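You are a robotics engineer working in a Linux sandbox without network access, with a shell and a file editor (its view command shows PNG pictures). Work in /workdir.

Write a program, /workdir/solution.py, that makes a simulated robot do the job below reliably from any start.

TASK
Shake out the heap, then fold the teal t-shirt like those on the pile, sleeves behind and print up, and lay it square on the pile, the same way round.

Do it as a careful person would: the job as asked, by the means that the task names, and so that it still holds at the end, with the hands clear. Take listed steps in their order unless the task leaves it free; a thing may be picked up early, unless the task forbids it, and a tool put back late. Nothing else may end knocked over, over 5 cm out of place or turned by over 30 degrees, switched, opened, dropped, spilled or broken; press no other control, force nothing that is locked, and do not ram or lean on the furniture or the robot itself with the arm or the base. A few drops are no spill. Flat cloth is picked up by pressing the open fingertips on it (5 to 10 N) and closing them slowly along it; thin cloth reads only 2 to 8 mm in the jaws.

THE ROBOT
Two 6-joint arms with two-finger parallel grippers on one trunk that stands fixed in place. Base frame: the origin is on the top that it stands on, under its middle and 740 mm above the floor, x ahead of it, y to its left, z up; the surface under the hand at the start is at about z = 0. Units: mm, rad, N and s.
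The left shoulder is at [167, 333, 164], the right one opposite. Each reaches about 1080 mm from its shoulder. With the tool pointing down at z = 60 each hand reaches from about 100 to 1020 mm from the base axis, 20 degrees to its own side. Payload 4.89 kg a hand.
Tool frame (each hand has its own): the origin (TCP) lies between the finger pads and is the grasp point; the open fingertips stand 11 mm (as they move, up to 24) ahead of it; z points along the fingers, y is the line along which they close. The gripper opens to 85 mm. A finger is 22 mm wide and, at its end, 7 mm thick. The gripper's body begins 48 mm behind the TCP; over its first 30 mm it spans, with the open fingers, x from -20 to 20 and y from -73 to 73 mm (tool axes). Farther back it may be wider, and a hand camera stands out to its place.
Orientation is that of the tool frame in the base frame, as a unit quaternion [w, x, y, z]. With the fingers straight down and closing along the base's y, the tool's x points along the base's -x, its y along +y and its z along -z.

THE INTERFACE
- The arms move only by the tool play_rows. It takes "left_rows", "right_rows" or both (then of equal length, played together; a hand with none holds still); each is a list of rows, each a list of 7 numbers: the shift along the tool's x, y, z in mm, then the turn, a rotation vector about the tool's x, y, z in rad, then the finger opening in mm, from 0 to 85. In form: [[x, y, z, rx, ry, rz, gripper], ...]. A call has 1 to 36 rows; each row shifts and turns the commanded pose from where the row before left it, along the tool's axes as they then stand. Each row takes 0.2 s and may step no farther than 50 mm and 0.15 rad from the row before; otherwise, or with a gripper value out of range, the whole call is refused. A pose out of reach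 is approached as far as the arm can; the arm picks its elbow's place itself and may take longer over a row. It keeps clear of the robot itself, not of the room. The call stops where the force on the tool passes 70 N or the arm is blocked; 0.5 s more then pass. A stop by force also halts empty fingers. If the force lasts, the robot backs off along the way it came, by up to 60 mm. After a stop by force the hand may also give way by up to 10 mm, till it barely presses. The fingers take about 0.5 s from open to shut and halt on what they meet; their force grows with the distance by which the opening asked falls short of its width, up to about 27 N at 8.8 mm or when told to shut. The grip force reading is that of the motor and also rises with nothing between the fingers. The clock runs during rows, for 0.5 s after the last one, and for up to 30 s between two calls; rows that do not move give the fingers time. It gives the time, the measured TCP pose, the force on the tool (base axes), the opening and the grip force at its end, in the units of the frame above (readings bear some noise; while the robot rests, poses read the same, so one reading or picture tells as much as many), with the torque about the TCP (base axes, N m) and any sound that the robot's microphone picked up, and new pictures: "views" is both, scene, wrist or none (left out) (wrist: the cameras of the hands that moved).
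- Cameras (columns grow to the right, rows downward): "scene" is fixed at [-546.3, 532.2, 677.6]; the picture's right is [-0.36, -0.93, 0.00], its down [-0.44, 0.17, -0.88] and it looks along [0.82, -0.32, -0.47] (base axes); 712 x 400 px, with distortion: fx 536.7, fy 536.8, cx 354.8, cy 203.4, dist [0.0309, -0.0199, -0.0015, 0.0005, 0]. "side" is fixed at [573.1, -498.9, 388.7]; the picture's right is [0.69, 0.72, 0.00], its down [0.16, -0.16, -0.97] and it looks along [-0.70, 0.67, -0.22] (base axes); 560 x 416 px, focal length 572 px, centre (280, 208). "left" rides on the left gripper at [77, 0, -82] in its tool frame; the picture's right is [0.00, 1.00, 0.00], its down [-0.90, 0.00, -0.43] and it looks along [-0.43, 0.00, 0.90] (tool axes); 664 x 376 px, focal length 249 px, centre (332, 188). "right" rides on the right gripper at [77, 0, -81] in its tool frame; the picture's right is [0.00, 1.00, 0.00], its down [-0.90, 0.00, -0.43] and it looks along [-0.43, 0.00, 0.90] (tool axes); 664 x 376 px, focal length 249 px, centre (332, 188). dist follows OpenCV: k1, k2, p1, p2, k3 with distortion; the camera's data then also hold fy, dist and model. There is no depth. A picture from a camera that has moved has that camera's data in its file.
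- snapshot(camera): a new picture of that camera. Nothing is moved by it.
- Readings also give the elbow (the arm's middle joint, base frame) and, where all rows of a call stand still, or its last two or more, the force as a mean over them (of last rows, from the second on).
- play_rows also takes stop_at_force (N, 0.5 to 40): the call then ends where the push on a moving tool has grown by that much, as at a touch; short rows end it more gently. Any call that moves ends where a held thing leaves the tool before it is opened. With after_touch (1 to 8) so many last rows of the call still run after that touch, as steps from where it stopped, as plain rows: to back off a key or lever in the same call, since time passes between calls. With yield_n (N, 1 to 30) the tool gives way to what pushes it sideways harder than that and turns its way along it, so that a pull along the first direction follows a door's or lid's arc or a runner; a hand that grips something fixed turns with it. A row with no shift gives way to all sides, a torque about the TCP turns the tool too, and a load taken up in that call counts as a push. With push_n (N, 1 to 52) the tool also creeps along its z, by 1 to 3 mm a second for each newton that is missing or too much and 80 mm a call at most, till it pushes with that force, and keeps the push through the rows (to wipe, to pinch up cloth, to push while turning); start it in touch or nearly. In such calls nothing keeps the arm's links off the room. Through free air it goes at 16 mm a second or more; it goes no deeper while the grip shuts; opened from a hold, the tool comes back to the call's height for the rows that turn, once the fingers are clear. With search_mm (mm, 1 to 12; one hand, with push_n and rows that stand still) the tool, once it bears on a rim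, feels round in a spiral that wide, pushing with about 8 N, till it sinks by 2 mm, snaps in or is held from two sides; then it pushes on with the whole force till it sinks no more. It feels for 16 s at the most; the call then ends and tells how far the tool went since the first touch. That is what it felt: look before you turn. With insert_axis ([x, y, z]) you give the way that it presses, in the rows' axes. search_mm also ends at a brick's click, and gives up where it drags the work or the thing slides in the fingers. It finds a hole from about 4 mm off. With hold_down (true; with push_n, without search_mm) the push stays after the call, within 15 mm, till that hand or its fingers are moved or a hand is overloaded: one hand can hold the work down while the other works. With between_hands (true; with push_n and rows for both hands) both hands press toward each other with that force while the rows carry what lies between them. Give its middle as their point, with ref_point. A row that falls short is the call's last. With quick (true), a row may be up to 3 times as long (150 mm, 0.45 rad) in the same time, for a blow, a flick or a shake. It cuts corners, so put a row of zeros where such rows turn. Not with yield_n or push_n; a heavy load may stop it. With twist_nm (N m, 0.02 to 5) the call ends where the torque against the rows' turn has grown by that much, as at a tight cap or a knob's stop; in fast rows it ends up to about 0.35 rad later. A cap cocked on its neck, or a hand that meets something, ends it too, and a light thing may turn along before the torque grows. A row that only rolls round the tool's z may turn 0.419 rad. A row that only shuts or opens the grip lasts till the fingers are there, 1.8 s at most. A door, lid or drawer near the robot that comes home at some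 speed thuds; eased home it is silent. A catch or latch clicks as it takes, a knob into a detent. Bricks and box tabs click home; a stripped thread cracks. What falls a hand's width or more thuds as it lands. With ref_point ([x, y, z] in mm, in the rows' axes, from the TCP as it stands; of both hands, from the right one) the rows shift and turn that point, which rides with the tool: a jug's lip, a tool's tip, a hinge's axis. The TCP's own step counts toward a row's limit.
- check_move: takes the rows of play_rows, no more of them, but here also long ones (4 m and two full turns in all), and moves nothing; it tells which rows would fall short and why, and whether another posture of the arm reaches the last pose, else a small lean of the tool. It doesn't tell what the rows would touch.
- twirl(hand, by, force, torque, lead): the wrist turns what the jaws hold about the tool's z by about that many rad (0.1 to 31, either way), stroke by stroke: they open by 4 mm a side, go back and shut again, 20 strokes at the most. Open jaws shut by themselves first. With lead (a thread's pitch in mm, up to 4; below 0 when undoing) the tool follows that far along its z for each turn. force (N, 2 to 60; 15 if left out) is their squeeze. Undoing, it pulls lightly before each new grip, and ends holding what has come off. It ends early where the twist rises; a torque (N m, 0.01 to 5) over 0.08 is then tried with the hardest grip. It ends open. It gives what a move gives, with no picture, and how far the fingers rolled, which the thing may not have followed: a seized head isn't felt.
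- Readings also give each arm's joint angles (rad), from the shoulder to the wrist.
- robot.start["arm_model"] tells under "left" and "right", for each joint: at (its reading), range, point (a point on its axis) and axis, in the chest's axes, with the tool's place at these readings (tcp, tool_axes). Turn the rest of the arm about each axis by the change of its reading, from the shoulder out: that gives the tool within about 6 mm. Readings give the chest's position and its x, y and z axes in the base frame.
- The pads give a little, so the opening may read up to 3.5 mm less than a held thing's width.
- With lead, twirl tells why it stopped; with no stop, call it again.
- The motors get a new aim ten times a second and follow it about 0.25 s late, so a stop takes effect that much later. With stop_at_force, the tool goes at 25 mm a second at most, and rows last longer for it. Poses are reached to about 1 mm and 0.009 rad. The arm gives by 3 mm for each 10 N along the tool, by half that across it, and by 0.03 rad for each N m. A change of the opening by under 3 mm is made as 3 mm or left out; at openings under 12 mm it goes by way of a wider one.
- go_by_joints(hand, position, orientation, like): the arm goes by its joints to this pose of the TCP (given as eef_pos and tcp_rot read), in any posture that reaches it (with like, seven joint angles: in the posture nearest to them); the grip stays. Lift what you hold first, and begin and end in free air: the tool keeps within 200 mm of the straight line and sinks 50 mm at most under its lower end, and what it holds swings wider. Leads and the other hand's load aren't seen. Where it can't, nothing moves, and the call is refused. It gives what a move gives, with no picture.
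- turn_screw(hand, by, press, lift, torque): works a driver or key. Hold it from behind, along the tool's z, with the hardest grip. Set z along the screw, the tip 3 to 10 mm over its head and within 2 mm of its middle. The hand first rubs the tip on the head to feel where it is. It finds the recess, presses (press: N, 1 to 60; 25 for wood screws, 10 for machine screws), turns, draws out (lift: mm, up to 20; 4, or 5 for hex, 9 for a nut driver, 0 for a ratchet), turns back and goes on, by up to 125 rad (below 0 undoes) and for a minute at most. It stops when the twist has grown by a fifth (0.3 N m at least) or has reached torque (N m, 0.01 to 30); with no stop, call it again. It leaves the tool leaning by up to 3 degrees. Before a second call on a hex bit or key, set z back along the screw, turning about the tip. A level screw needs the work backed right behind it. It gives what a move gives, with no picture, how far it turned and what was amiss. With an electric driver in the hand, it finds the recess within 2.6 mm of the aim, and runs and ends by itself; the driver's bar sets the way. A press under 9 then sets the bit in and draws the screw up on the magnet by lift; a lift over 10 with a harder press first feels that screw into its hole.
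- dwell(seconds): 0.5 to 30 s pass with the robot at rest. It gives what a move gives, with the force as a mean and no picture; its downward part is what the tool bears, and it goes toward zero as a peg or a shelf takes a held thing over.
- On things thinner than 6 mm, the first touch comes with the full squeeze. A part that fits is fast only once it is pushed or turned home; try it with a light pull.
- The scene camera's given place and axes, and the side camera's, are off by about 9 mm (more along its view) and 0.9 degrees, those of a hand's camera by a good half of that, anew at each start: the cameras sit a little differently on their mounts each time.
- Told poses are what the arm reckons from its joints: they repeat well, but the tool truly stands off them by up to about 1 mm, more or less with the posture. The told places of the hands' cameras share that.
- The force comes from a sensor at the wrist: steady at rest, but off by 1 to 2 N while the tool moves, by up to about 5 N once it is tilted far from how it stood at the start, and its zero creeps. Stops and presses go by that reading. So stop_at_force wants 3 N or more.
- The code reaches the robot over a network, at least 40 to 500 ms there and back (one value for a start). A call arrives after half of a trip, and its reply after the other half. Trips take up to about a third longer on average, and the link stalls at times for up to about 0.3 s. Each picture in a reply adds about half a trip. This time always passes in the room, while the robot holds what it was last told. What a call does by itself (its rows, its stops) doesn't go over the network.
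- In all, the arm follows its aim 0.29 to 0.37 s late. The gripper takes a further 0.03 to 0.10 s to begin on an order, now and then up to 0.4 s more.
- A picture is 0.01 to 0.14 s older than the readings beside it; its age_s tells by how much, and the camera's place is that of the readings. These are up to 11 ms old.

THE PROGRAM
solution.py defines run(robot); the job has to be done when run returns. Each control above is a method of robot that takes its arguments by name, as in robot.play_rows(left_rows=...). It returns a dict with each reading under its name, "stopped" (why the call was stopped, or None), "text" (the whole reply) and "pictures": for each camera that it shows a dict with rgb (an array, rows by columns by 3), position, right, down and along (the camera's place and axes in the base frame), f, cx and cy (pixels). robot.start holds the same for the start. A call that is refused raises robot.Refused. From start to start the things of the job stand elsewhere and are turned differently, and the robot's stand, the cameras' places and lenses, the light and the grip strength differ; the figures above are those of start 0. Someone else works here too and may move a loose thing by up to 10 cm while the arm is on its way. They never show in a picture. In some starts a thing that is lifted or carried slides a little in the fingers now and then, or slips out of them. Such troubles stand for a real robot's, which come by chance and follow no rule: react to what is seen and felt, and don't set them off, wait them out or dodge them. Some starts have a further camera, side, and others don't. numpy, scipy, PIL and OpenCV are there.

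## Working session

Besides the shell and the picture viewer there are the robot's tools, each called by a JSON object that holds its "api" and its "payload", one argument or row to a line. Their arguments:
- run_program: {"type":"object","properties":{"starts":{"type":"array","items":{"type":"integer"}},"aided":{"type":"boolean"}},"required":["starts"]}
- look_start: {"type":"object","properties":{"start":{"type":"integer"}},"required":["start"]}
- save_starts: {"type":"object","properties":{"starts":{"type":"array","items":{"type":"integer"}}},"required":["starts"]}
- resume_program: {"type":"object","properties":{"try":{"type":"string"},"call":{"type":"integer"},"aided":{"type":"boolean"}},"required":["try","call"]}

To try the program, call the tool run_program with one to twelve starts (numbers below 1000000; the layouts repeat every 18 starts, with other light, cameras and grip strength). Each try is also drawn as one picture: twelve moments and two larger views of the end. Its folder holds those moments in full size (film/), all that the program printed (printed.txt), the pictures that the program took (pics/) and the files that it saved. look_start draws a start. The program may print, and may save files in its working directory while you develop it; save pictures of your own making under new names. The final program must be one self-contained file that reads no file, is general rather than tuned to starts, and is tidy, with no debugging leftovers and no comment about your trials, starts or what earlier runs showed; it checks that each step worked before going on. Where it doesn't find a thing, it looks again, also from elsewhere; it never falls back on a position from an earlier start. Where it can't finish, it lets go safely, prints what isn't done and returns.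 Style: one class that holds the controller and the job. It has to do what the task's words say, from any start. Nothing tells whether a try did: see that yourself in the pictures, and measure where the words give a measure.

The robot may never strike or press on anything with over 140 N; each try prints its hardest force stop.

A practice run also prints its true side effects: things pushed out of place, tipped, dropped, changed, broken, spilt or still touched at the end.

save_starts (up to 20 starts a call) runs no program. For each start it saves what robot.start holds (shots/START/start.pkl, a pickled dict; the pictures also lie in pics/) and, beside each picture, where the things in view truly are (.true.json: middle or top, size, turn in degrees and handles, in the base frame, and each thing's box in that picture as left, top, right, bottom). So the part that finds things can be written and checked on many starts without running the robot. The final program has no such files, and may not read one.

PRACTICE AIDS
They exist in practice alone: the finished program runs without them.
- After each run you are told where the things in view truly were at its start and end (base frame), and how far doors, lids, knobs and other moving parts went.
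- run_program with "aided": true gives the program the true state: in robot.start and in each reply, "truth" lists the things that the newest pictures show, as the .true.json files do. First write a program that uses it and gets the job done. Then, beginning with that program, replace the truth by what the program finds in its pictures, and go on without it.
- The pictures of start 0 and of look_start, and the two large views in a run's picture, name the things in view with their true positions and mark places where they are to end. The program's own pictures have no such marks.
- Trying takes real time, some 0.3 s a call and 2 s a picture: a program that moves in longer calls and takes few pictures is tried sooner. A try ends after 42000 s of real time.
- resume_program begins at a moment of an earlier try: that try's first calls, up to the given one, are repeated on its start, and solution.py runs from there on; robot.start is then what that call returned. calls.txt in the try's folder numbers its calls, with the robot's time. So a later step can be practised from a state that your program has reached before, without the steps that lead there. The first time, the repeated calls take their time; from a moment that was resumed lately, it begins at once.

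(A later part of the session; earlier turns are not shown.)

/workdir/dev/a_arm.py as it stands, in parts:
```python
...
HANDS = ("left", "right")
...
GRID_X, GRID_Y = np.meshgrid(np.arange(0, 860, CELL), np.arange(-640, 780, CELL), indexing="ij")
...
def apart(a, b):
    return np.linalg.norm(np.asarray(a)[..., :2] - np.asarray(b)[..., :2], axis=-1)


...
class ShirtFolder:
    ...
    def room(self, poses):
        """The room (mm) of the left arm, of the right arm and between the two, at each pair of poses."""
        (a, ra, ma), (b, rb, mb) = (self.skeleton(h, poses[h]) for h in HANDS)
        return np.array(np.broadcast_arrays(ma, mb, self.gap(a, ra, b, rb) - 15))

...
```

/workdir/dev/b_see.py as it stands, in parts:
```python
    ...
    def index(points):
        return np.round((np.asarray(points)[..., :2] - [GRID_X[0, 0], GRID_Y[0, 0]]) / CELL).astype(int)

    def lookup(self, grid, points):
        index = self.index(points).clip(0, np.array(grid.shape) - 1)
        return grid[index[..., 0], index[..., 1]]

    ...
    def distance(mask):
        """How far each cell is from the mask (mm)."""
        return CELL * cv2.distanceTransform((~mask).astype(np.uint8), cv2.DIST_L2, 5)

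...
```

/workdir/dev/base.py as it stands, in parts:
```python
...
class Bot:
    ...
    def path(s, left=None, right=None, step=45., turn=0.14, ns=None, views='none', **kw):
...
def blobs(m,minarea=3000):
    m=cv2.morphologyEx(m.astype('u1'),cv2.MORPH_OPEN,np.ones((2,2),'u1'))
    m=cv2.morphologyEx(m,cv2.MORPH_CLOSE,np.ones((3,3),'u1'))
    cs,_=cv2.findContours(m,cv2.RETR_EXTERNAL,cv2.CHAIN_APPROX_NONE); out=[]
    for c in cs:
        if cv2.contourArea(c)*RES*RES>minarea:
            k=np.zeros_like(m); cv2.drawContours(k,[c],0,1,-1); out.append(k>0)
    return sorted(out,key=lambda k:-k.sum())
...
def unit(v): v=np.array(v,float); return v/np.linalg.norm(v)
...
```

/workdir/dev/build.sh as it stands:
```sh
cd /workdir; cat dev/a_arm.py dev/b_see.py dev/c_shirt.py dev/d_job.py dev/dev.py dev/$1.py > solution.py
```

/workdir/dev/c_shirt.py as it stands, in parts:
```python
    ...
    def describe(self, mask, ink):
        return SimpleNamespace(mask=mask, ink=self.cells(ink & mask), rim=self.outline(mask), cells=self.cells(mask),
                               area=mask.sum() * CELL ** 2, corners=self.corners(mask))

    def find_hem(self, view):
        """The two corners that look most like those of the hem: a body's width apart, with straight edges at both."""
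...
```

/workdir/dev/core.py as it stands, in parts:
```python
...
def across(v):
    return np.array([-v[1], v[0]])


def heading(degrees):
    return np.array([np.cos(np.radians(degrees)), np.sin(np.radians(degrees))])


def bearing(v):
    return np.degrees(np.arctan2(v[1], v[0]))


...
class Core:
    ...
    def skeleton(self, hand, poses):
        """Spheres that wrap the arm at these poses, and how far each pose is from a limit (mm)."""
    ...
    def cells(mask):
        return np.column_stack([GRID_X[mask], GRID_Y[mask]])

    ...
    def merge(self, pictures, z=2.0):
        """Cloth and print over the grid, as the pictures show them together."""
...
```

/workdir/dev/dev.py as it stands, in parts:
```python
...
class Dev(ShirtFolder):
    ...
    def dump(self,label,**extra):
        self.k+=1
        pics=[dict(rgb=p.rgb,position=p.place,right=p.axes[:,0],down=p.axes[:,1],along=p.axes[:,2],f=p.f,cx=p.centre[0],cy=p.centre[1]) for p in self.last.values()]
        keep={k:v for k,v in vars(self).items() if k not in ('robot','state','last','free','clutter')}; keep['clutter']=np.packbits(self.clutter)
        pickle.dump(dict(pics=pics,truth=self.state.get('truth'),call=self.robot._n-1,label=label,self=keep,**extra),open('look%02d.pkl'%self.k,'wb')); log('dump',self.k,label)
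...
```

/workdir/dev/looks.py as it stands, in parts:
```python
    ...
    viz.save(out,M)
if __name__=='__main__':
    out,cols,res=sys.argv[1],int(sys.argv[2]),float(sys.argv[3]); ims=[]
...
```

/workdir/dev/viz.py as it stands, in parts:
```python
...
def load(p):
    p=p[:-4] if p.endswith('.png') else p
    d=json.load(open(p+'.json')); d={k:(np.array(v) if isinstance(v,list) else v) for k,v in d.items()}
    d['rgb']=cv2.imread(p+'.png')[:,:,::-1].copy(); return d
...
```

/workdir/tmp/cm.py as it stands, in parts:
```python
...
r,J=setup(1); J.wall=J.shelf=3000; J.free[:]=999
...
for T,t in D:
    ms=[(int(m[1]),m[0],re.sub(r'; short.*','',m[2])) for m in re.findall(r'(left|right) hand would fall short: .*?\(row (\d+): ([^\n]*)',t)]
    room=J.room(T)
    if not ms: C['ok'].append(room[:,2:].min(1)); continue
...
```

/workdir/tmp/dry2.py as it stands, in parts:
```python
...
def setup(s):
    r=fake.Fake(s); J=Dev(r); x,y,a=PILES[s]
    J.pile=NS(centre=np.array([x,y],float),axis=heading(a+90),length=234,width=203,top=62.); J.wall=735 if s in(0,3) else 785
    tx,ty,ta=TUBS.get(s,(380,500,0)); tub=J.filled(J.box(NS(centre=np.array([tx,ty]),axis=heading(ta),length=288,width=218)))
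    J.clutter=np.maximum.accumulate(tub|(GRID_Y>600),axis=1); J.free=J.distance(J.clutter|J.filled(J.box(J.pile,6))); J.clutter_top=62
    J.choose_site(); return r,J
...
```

```bash
cd /workdir; cat >> tmp/cm.py <<'EOF'
print('\n---')
np.set_printoptions(suppress=True,linewidth=200)
post=np.array([[-0.08*z,0,z] for z in range(40,960,70)])
for T,t in D:
    ms=[(int(m[1]),m[0],re.sub(r'; short.*','',m[2])) for m in re.findall(r'(left|right) hand would fall short: .*?\(row (\d+): ([^\n]*)',t)]
    if not ms: continue
    k,h,why=min(ms); room=J.room(T)[:,k]
    if room.min()<-3: continue
    (a,ra,_),(b,rb,_)=(J.skeleton(hh,T[hh][k]) for hh in (h,HANDS[1-HANDS.index(h)])); a=a[0];b=b[0]
    def near(a,ra,b,rb,oa=0,ob=0):
        G=np.linalg.norm(a[:,None]-b,axis=-1)-ra[:,None]-rb; i,j=np.unravel_index(G.argmin(),G.shape); return int(i+oa),int(j+ob),round(G.min())
    print(why[-10:],h[0],k,room.round(),T[h][k].round(),'oth',near(a,ra,b,rb),'post',near(a[:22],ra[:22],post,np.full(len(post),50)),'own',near(a[:12],ra[:12],a[22:],ra[22:],0,22))
for L,Rr in (([657,-70,39,-56,-4,-24,0],[298,-20,122,72,-3,-21,0]),([673,-38,150,-54,-6,-35,30],[262,-3,137,56,-4,-35,30]),([677,-49,150,-45,-7,-34,30],[287,28,131,54,-5,-34,30])):
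    (a,ra,_),(b,rb,_)=J.skeleton('left',np.array(L,float)),J.skeleton('right',np.array(Rr,float)); print(near(a[0],ra,b[0],rb))
EOF
python3 tmp/cm.py | sed -n '/^---/,$p' | cut -c1-170
```

```text
---
bot's body l 26 [ 11.  79. 421.] [189. 293. 170.  53.  -8.  -3.  40.] oth (4, 24, 436) post (21, 6, 207) own (1, 27, 23)
bot's body r 2 [55. 49. 42.] [ 812. -141.  520.  -66.   65.  -42.   85.] oth (21, 4, 57) post (21, 7, 197) own (11, 26, 331)
bot's body l 24 [ -3.  79. 360.] [190. 209.  30.  75. -21. -29.  85.] oth (21, 21, 375) post (21, 7, 130) own (3, 27, 9)
 other arm l 3 [ 31. 105.  22.] [875. 152. 170.  -2.   6.   7.  85.] oth (21, 9, 37) post (21, 5, 335) own (11, 26, 345)
bot's body r 36 [ 79.  13. 418.] [ 173. -316.  170.  103.   -1.  -10.   40.] oth (11, 21, 433) post (11, 6, 208) own (1, 28, 29)
bot's body l 30 [  0.  79. 433.] [236. 294.  80. -81.   9.  -3.  40.] oth (27, 27, 448) post (11, 4, 215) own (2, 27, 18)
bot's body r 2 [ 14.  62. 176.] [ 775. -195.  170.  -89.   39.  -60.   40.] oth (11, 1, 191) post (21, 6, 230) own (11, 26, 307)
bot's body l 33 [  8.  79. 359.] [166. 436. 170.  -7. -14.  19.   0.] oth (21, 21, 374) post (21, 5, 114) own (0, 28, 31)
bot's body l 2 [ 21.  63. 313.] [  -3.  224.   30. -149.    1.   10.   40.] oth (9, 25, 328) post (9, 4, 82) own (11, 22, 69)
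bot's body l 29 [  7.  79. 415.] [ 141.  255.  170. -143.  -33.   -0.   85.] oth (3, 27, 430) post (1, 2, 223) own (0, 27, 19)
bot's body r 34 [ 79.  16. 408.] [ 150. -302.   80.  150.    4.  -13.    0.] oth (9, 25, 423) post (10, 4, 192) own (3, 28, 28)
bot's body r 35 [ 79.   7. 416.] [ 160. -393.  170.  128.  -17.  -30.   40.] oth (11, 21, 431) post (11, 5, 227) own (1, 29, 19)
bot's body l 2 [ 15.  79. 333.] [165. 371.  80. -87. -45. -16.   0.] oth (21, 21, 348) post (21, 7, 134) own (2, 28, 27)
bot's body r 34 [ 79.  25. 378.] [ 240. -343.   80.  -94.   -4.   -1.   40.] oth (21, 21, 393) post (21, 6, 143) own (2, 27, 37)
bot's body l 2 [ 36. 105. 265.] [ 39. 277.  80.  32. -28.  38.   0.] oth (9, 4, 280) post (4, 2, 84) own (1, 27, 48)
bot's body r 22 [ 79.   9. 197.] [ 249. -449.  170.   94.    1.   17.    0.] oth (21, 21, 212) post (20, 6, -1) own (1, 27, 25)
bot's body l 26 [ 35.  79. 424.] [ 220.  299.   80. -109.   -7.   -2.    0.] oth (21, 21, 439) post (21, 6, 190) own (2, 27, 47)
bot's body r 12 [ 79.  29. 348.] [  71. -278.  170.  -34.    2.  -15.    0.] oth (9, 21, 363) post (4, 3, 122) own (0, 28, 41)
bot's body l 5 [22. 96. 84.] [297. 523. 170. -59.   9.  17.   0.] oth (24, 4, 99) post (21, 5, -37) own (11, 22, 109)
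bot's body l 10 [ 26.  79. 360.] [ 80. 264.  80.  68.   7.  14.  40.] oth (4, 27, 375) post (4, 2, 86) own (3, 27, 38)
bot's body l 35 [ 15.  79. 420.] [200. 301. 170.  68.  -5.  -2.  40.] oth (4, 24, 435) post (21, 6, 204) own (1, 27, 27)
 other arm l 2 [ 65. 110.  26.] [746. 320. 170. -74.  -1.  10.   0.] oth (21, 9, 41) post (21, 7, 302) own (11, 26, 311)
bot's body l 33 [  6.  79. 409.] [177. 320.  80. 101. -17.  11.  85.] oth (4, 27, 424) post (21, 7, 227) own (3, 27, 18)
bot's body r 26 [ 79.  30. 319.] [ 244. -308.   80.   92.  -15.   18.    0.] oth (21, 21, 334) post (21, 7, 85) own (3, 27, 42)
bot's body r 21 [ 79.  17. 227.] [ 390. -416.  320.  103.   31.    3.   40.] oth (21, 21, 242) post (21, 5, -27) own (3, 27, 187)
bot's body l 33 [ 26.  79. 432.] [ 183.  323.  170. -110.  -13.    3.    0.] oth (11, 21, 447) post (21, 6, 198) own (0, 27, 38)
 other arm l 22 [23. 18.  0.] [ 421. -139.   30.  -79.  -10.  -43.   40.] oth (6, 9, 15) post (21, 7, 182) own (11, 25, 257)
bot's body r 20 [ 79.  13. 320.] [ 272. -341.   30.   33.   -8.   38.   40.] oth (21, 21, 335) post (21, 7, 141) own (3, 27, 25)
 other arm l 11 [29. 50.  9.] [ 241. -116.   30. -121.   18.   22.    0.] oth (9, 22, 24) post (21, 7, 57) own (11, 26, 287)
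bot's body l 31 [ 11.  79. 247.] [213. 442.  80. -78. -13. -25.   0.] oth (21, 21, 262) post (20, 7, 73) own (2, 27, 23)
bot's body r 32 [ 79.  12. 434.] [ 167. -307.   80.  151.   -9.   -4.    0.] oth (27, 27, 449) post (11, 4, 221) own (3, 27, 24)
bot's body l 17 [  5.  79. 369.] [254. 370.  80. -56.   4.   6.  85.] oth (21, 21, 384) post (21, 5, 130) own (2, 27, 17)
 other arm r 6 [79. 52. 11.] [170. 203.  30.  79. -39.  -9.   0.] oth (3, 27, 26) post (21, 6, 58) own (11, 26, 307)
bot's body r 19 [ 79.   1. 339.] [ 256. -272.   80.   91.  -23.   45.   85.] oth (21, 21, 354) post (21, 8, 150) own (3, 27, 13)
bot's body l 31 [ 35.  79. 420.] [207. 302. 170.  78.  -8.  -3.   0.] oth (21, 21, 435) post (21, 6, 185) own (1, 27, 47)
bot's body r 12 [ 79.  16. 404.] [ 166. -332.   80.  141.   -2.  -22.   40.] oth (9, 24, 419) post (11, 4, 194) own (3, 28, 28)
 other arm r 2 [79. 47. 22.] [ 61. 102. 320.  67. -28. -18.   0.] oth (6, 25, 37) post (4, 6, 57) own (4, 26, 277)
bot's body r 2 [ 66.  42. 246.] [ 445. -243.  170.   35.   20.  -83.    0.] oth (11, 24, 261) post (21, 7, 134) own (4, 24, 256)
bot's body r 28 [ 79.  13. 244.] [ 202. -428.   30.   76.  -15.   20.    0.] oth (21, 21, 259) post (21, 7, 66) own (3, 27, 27)
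bot's body r 2 [ 77.  43. 214.] [ 271. -491.  170.  -27.   -9.  -62.   40.] oth (9, 0, 229) post (21, 8, 189) own (4, 29, 63)
bot's body l 5 [18. 61. 74.] [245. 522. 170.  58.  -1.  12.  40.] oth (26, 4, 89) post (21, 5, -57) own (4, 27, 37)
bot's body r 2 [ 61.  30. 248.] [ 118. -285.   30.   82.  -38.  -10.    0.] oth (9, 4, 263) post (21, 8, 187) own (4, 28, 42)
bot's body l 32 [ 12.  79. 424.] [ 185.  381.  170. -121.    1.   23.   40.] oth (11, 21, 439) post (11, 5, 208) own (0, 29, 35)
 other arm l 29 [98. 79. 10.] [ 275. -309.   80. -106.  -11.  -20.   40.] oth (2, 27, 25) post (21, 7, 68) own (11, 26, 300)
 other arm l 6 [56. 79.  1.] [ 162. -197.   30.  -77.   -2.   -9.   85.] oth (6, 27, 16) post (11, 3, 66) own (11, 25, 273)
bot's body r 27 [ 79.  13. 422.] [ 219. -322.   80.  -98.    3.   -5.   40.] oth (4, 27, 437) post (11, 4, 218) own (2, 27, 25)
bot's body l 2 [ 57.  79. 408.] [ 553.  510.   80. -148.   -9.   63.    0.] oth (21, 21, 423) post (21, 7, 288) own (11, 25, 252)
(21, 9, 48)
(25, 9, 50)
(26, 10, 42)
```

```bash
cd /workdir; XR="(120,790)" YR="(-300,480)" python3 dev/looks.py tmp/a.png 8 3.3 runs/011_start3:3,4,5,6,7,8,9,10,11,12,13,14,15 runs/011_start8:3,4,5,6,7,8,9,10,11,12,13,14,15; for s in 3 8; do grep -E "^(>>|TROUBLE|hem|flat)" runs/011_start$s/log.txt | tr '\n' ' ' | sed 's/array//g; s/  */ /g; s/>>/\n>>/g' | cut -c1-130; done
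```

```text
hem None flat None 
>> shake_out hem None flat None 
>> open_further hem None flat None 
>> open_further hem None flat None 
>> open_further hem (17, 338, ([553., -11.])) flat None 
>> lay_by_hem hem (27, 353, ([554., 302.])) flat None 
>> lay_by_hem hem (13, 316, ([388., -98.])) flat (([482., 344.]), -101, 452, 330) 
>> lay_by_hem hem (5, 326, ([603., 29.])) flat None 
>> lay_by_hem hem (11, 330, ([607., 47.])) flat None 
>> lay_by_hem hem (12, 343, ([613., 30.])) flat None 
>> lay_by_hem hem (8, 348, ([597., 31.])) flat None 
>> lay_by_hem hem (8, 345, ([608., 34.])) flat None 
>> lay_by_hem hem (9, 341, ([599., 26.])) flat None 
>> lay_by_hem hem (11, 332, ([611., 53.])) flat None 
>> lay_by_hem TROUBLE the shirt could not be spread out 
hem None flat None 
>> shake_out hem None flat None 
>> open_further hem None flat None 
>> open_further hem None flat None 
>> open_further hem None flat None 
>> open_further hem None flat None 
>> open_further hem None flat None 
>> open_further hem None flat None 
>> open_further hem None flat None 
>> open_further hem (11, 335, ([ 533., -124.])) flat None 
>> lay_by_hem hem (10, 330, ([706., 27.])) flat None 
>> lay_by_hem hem (21, 316, ([468., -45.])) flat None 
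>> lay_by_hem hem (18, 322, ([722., 33.])) flat None 
>> lay_by_hem hem (12, 338, ([708., 31.])) flat None 
>> lay_by_hem TROUBLE the shirt could not be spread out 
```

View /workdir/tmp/a.png

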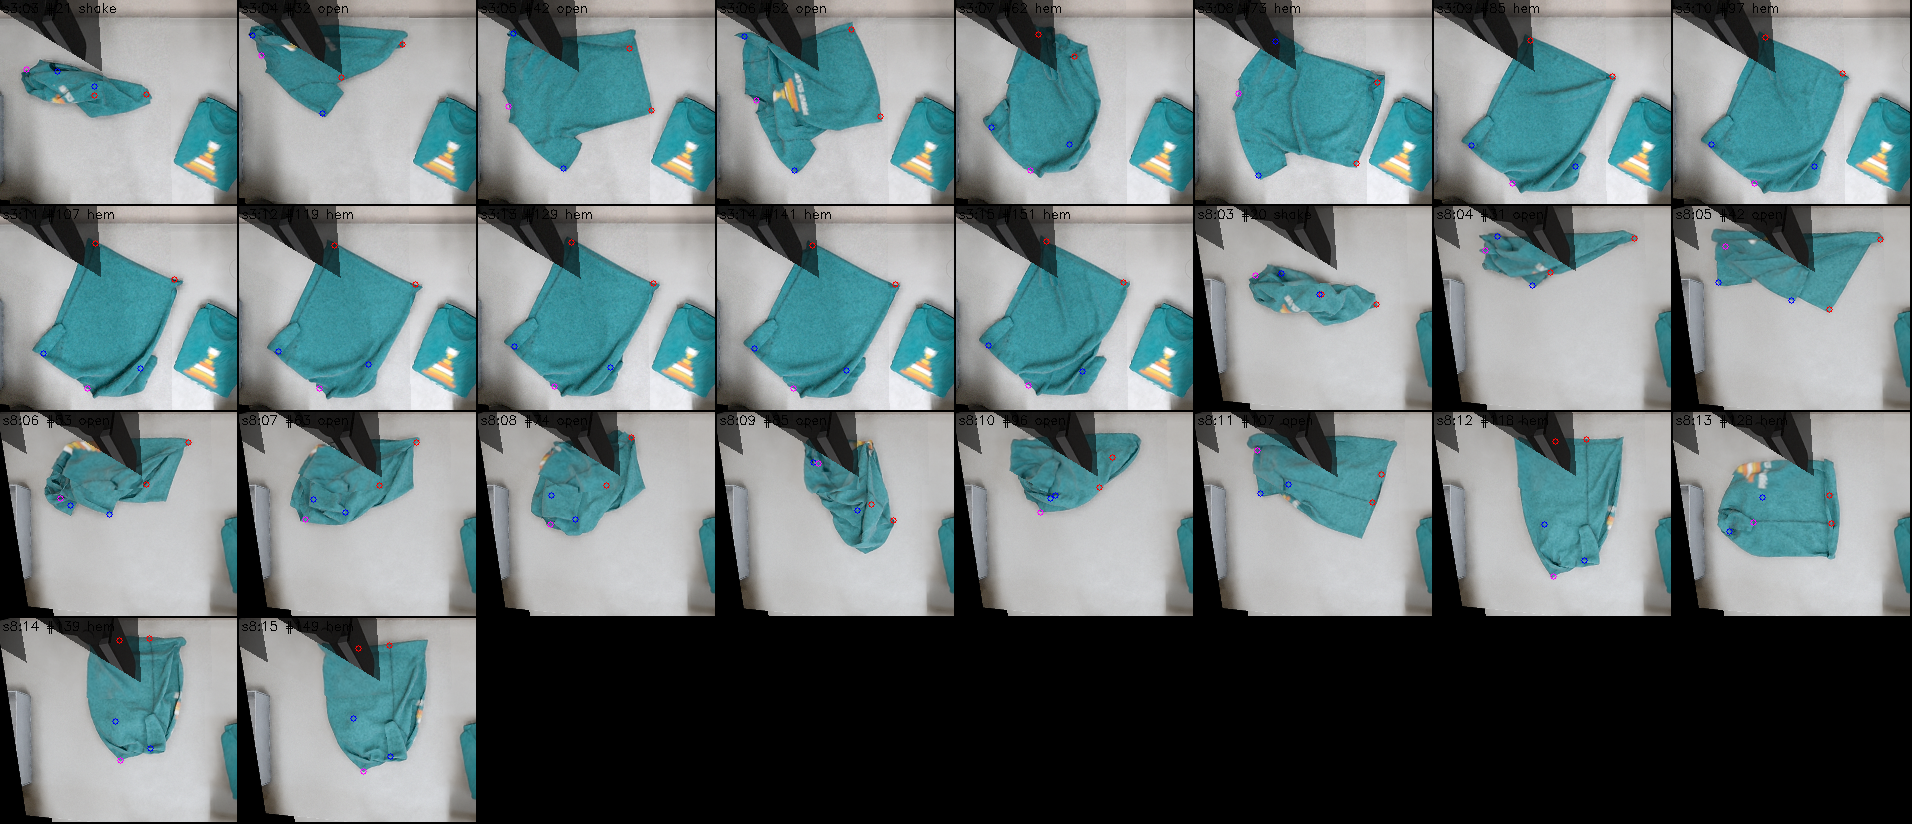

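View /workdir/runs/011_start5/film.png

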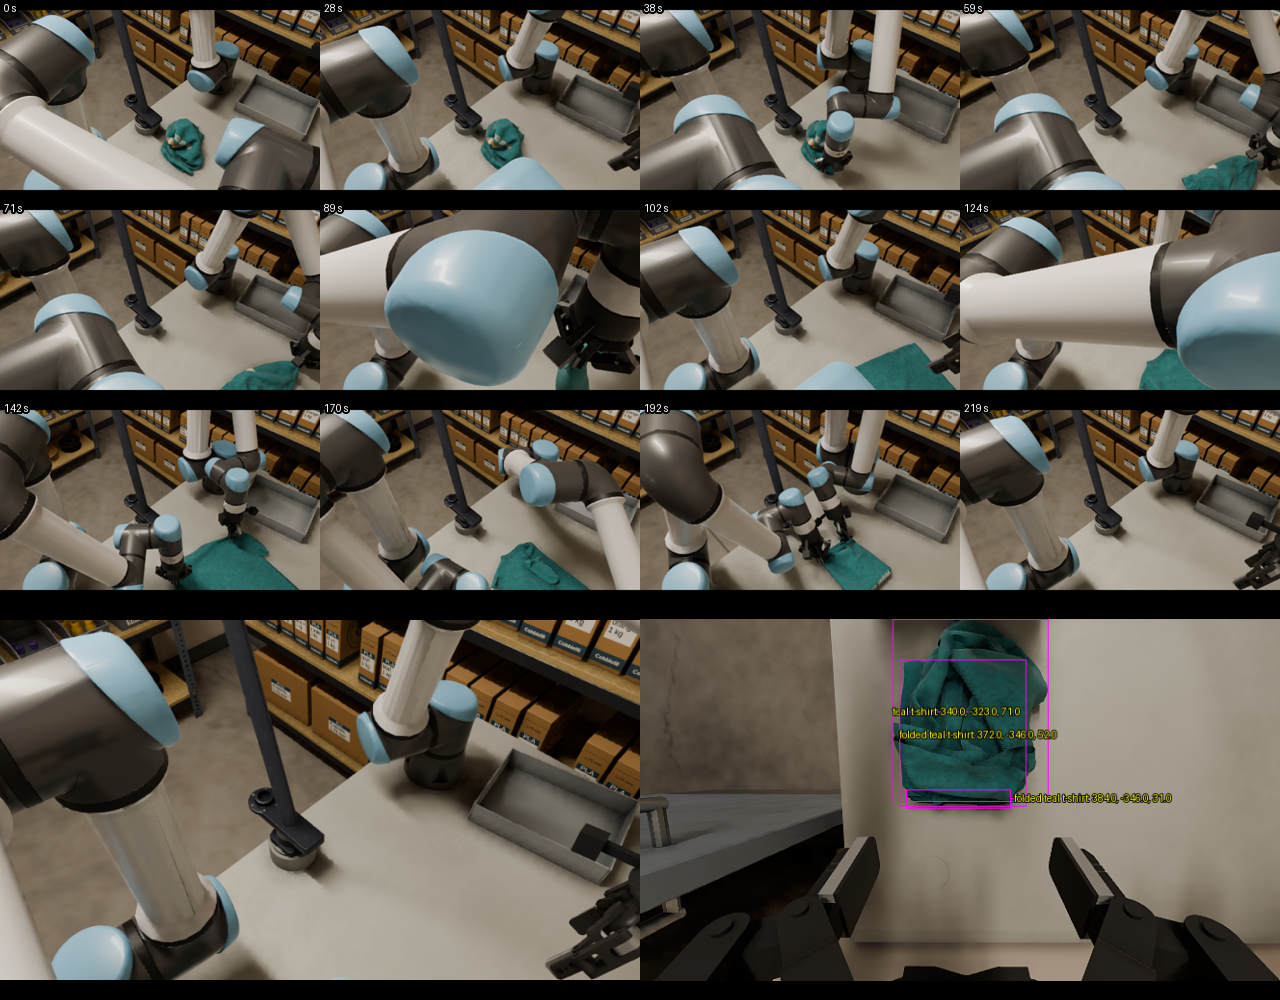

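```bash
cd /workdir
python3 - <<'EOF'
import pickle,numpy as np
V=pickle.load(open('/workdir/tmp/views9.pkl','rb')); k=list(V)[0]; print(len(V),k,type(V[k]),vars(V[k]).keys() if hasattr(V[k],'__dict__') else V[k].keys())
import glob
print(glob.glob('/workdir/runs/009_start0/*'))
d=pickle.load(open('/workdir/runs/009_start0/look03.pkl','rb')); print(d.keys(), d['truth'], d['pics'][0].keys() if isinstance(d['pics'],list) else d['pics'].keys())
EOF
XR="(150,760)" YR="(-260,380)" python3 dev/looks.py tmp/a.png 3 1.0 runs/011_start5:7 runs/011_start9:7 runs/011_start3:5
```

```text
51 (0, 1) <class 'types.SimpleNamespace'> dict_keys(['mask', 'ink', 'rim', 'cells', 'area', 'corners'])
['/workdir/runs/009_start0/log.txt', '/workdir/runs/009_start0/look01.pkl', '/workdir/runs/009_start0/calls.txt', '/workdir/runs/009_start0/solution.py', '/workdir/runs/009_start0/look05.pkl', '/workdir/runs/009_start0/look02.pkl', '/workdir/runs/009_start0/printed.txt', '/workdir/runs/009_start0/look03.pkl', '/workdir/runs/009_start0/look04.pkl', '/workdir/runs/009_start0/film.png']
dict_keys(['pics', 'pile', 'truth', 'call']) [{'name': 'teal t-shirt', 'centre': [493.0, 123.0, 10.0], 'corners': [[231.0, 71.0, 6.0], [672.0, 31.0, 25.0], [687.0, 254.0, 9.0], [283.0, 227.0, 3.0]], 'top_z': 54.0, 'own_corners': [[242.0, 101.0, 2.0], [400.0, 254.0, 2.0], [658.0, 256.0, 7.0], [415.0, 20.0, 4.0]], 'lies_open': 0.54, 'neck': [637.0, 51.0, 21.0]}] dict_keys(['position', 'right', 'down', 'along', 'f', 'cx', 'cy', 'age_s', 'rgb'])
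```

```bash
cd /workdir; ls -la tmp/a.png
```

```text
-rw-r--r-- 1 agent agent 1352054 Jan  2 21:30 tmp/a.png
```

View /workdir/tmp/a.png

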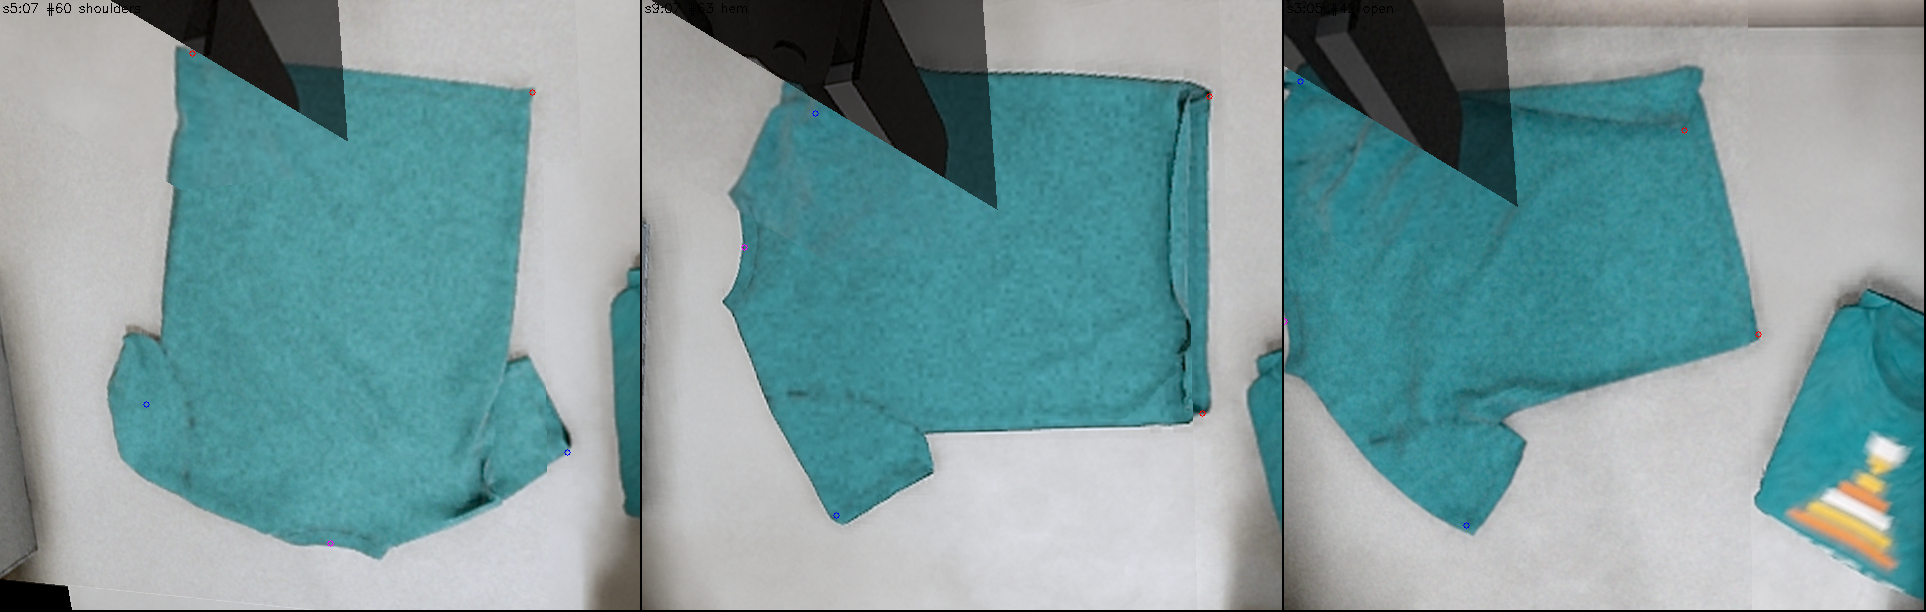

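```bash
cd /workdir; cp -r dev dev_011; cat > tmp/mk_views.py <<'EOF'
import sys,pickle,glob,numpy as np
sys.path.insert(0,'/workdir/tmp'); sys.argv=['x']; from dry2 import *
r,J=setup(1); out={}
V=pickle.load(open('/workdir/tmp/views9.pkl','rb'))
for (s,k),v in V.items(): out['9.%d.%d'%(s,k)]=(np.packbits(v.mask),v.ink)
for f in sorted(glob.glob('/workdir/runs/011_start*/look*.pkl')):
    d=pickle.load(open(f,'rb'))
    if d['label'] in('pile','end'): continue
    J.pile=d['self']['pile']; J.wall=d['self']['wall']
    pics=[NS(rgb=p['rgb'],f=p['f'],centre=np.array([p['cx'],p['cy']]),place=p['position'],axes=np.column_stack([p['right'],p['down'],p['along']])) for p in d['pics']]
    c,ink,seen=J.merge(pics,skip_pile=True); b=J.blobs(c)
    if b: out['11.%s.%s'%(f.split('start')[1].split('/')[0],f[-6:-4])]=(np.packbits(b[0]),J.cells(ink&b[0]))
pickle.dump(out,open('/workdir/tmp/masks.pkl','wb')); print(len(out))
EOF
sh dev/build.sh x1; python3 tmp/mk_views.py
cat > tmp/match.py <<'EOF'
import sys,pickle,glob,numpy as np,time
sys.path.insert(0,'/workdir/tmp'); A=sys.argv[1:]; sys.argv=['x']; from dry2 import *
r,J=setup(1)
HALF=np.array([(16,0),(11,35),(0,55),(43,153),(116,274),(208,222),(199,178),(270,177),(484,173),(484,0)],float)
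def pattern(*runs):
    pts,nor=[],[]
    for side,first,last in runs:
        for a,b in zip(HALF[first:last],HALF[first+1:last+1]):
            n=max(int(apart(a,b)/9),2); pts+=list((a+np.outer((np.arange(n)+.5)/n,b-a))*[1,side]); nor+=[across(unit(b-a))*[1,side]]*n
    return np.array(pts)@[1,1j],np.array(nor)@[1,1j]
def prep(v):
    d=cv2.GaussianBlur(J.distance(v.mask)-J.distance(~v.mask),(0,0),1.5); g=np.gradient(d); v.depth=d; v.normal=(g[0]+1j*g[1])/np.maximum(np.hypot(*g),1e-6)
def match(v,pat,anchor,starts,tol=7):
    pts,nor=pat; pts=pts-complex(*anchor); best=np.array(starts,float)
    def score(P,tol):
        turn=np.exp(1j*np.radians(P[:,2:])); w=P[:,:1]+1j*P[:,1:2]+turn*pts; w=np.stack([w.real,w.imag],-1)
        return (np.exp(-(J.lookup(v.depth,w)/tol)**2)*np.maximum((J.lookup(v.normal,w)/(turn*nor)).real,0)**4).mean(1)
    steps=np.array(list(itertools.product((-1,0,1),repeat=3)))
    for size in (7,5,3.5,2.5,1.5,1):
        tries=(best[:,None]+steps*[size,size,size*.6]).reshape(-1,3); s=score(tries,max(tol,2*size)); best=tries[np.argsort(-s)[:4]]
    down=heading(best[0,2]); return NS(top=best[0,:2]-anchor[0]*down-anchor[1]*across(down),down=down,score=s.max())
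if __name__=='__main__':
    M=pickle.load(open('/workdir/tmp/masks.pkl','rb')); ims=[]
    for k,(m,ink) in M.items():
        m=np.unpackbits(m)[:GRID_X.size].reshape(GRID_X.shape)>0
        if m.sum()*4<70000: continue
        v=J.describe(m,m&False); prep(v); t=time.time(); im=np.zeros(m.shape+(3,),np.uint8); im[m]=(90,90,60); im[tuple(J.index(ink).T)]=(0,140,255); txt=[]
        for side in (1,-1):
            pat=pattern((side,3,7)); an=HALF[4]*[1,side]
            c=match(v,pat,an,[(*c.point,bearing(c.outward)-side*100+o) for c in v.corners for o in (-15,0,15)])
            txt.append('%d'%(100*c.score))
            if c.score>0.55: cv2.polylines(im,[J.index(c.top+(HALF[3:8]*[1,side])@np.array([c.down,across(c.down)]))[:,::-1].astype(np.int32)],False,(0,255,0) if c.score>.7 else (0,0,255),2)
        h=J.find_hem(v)
        if h: cv2.line(im,*[tuple(map(int,J.index(c.point)[::-1])) for c in h.corners],(255,0,255),2)
        im=cv2.resize(im[50:400,180:580][::-1,::-1],None,fx=.45,fy=.45,interpolation=cv2.INTER_AREA)
        cv2.putText(im,k+' '+' '.join(txt)+(' h%d'%h.misfit if h else ''),(1,10),0,.38,(255,255,255)); ims.append(im)
    print(len(ims),time.time()-t); ims+=[ims[0]*0]*(-len(ims)%11)
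    cv2.imwrite('/workdir/tmp/a.png',np.vstack([np.hstack(ims[i:i+11]) for i in range(0,len(ims),11)]))
EOF
python3 tmp/match.py
```

```text
155
110 0.013681650161743164
```

```bash
cd /workdir; ls; ls dev tmp; wc -l dev/*.py
```

```text
dev
dev_011
pics
runs
shots
solution.py
start0
tmp
dev:
a_arm.py
b_see.py
base.py
build.sh
c_shirt.py
core.py
d_job.py
dev.py
e1.py
e2.py
e3.py
e4.py
e5.py
e6.py
e7.py
fake.py
hooks.py
kin.py
looks.py
mont.py
viz.py
x1.py
x2.py

tmp:
a.png
b.png
cal.pkl
cal.py
cal2.py
cal3.py
cm.py
cmP.pkl
dry.py
dry2.py
masks.pkl
match.py
mk_views.py
mount.pkl
p1.py
solution_011.py
start1
t1.py
t2.py
views9.pkl
   389 dev/a_arm.py
   259 dev/b_see.py
   131 dev/base.py
   101 dev/c_shirt.py
   371 dev/core.py
   302 dev/d_job.py
    46 dev/dev.py
    12 dev/e1.py
    13 dev/e2.py
    31 dev/e3.py
    78 dev/e4.py
    28 dev/e5.py
   107 dev/e6.py
    15 dev/e7.py
    29 dev/fake.py
    21 dev/hooks.py
    33 dev/kin.py
    43 dev/looks.py
    13 dev/mont.py
    26 dev/viz.py
    19 dev/x1.py
    22 dev/x2.py
  2089 total
```

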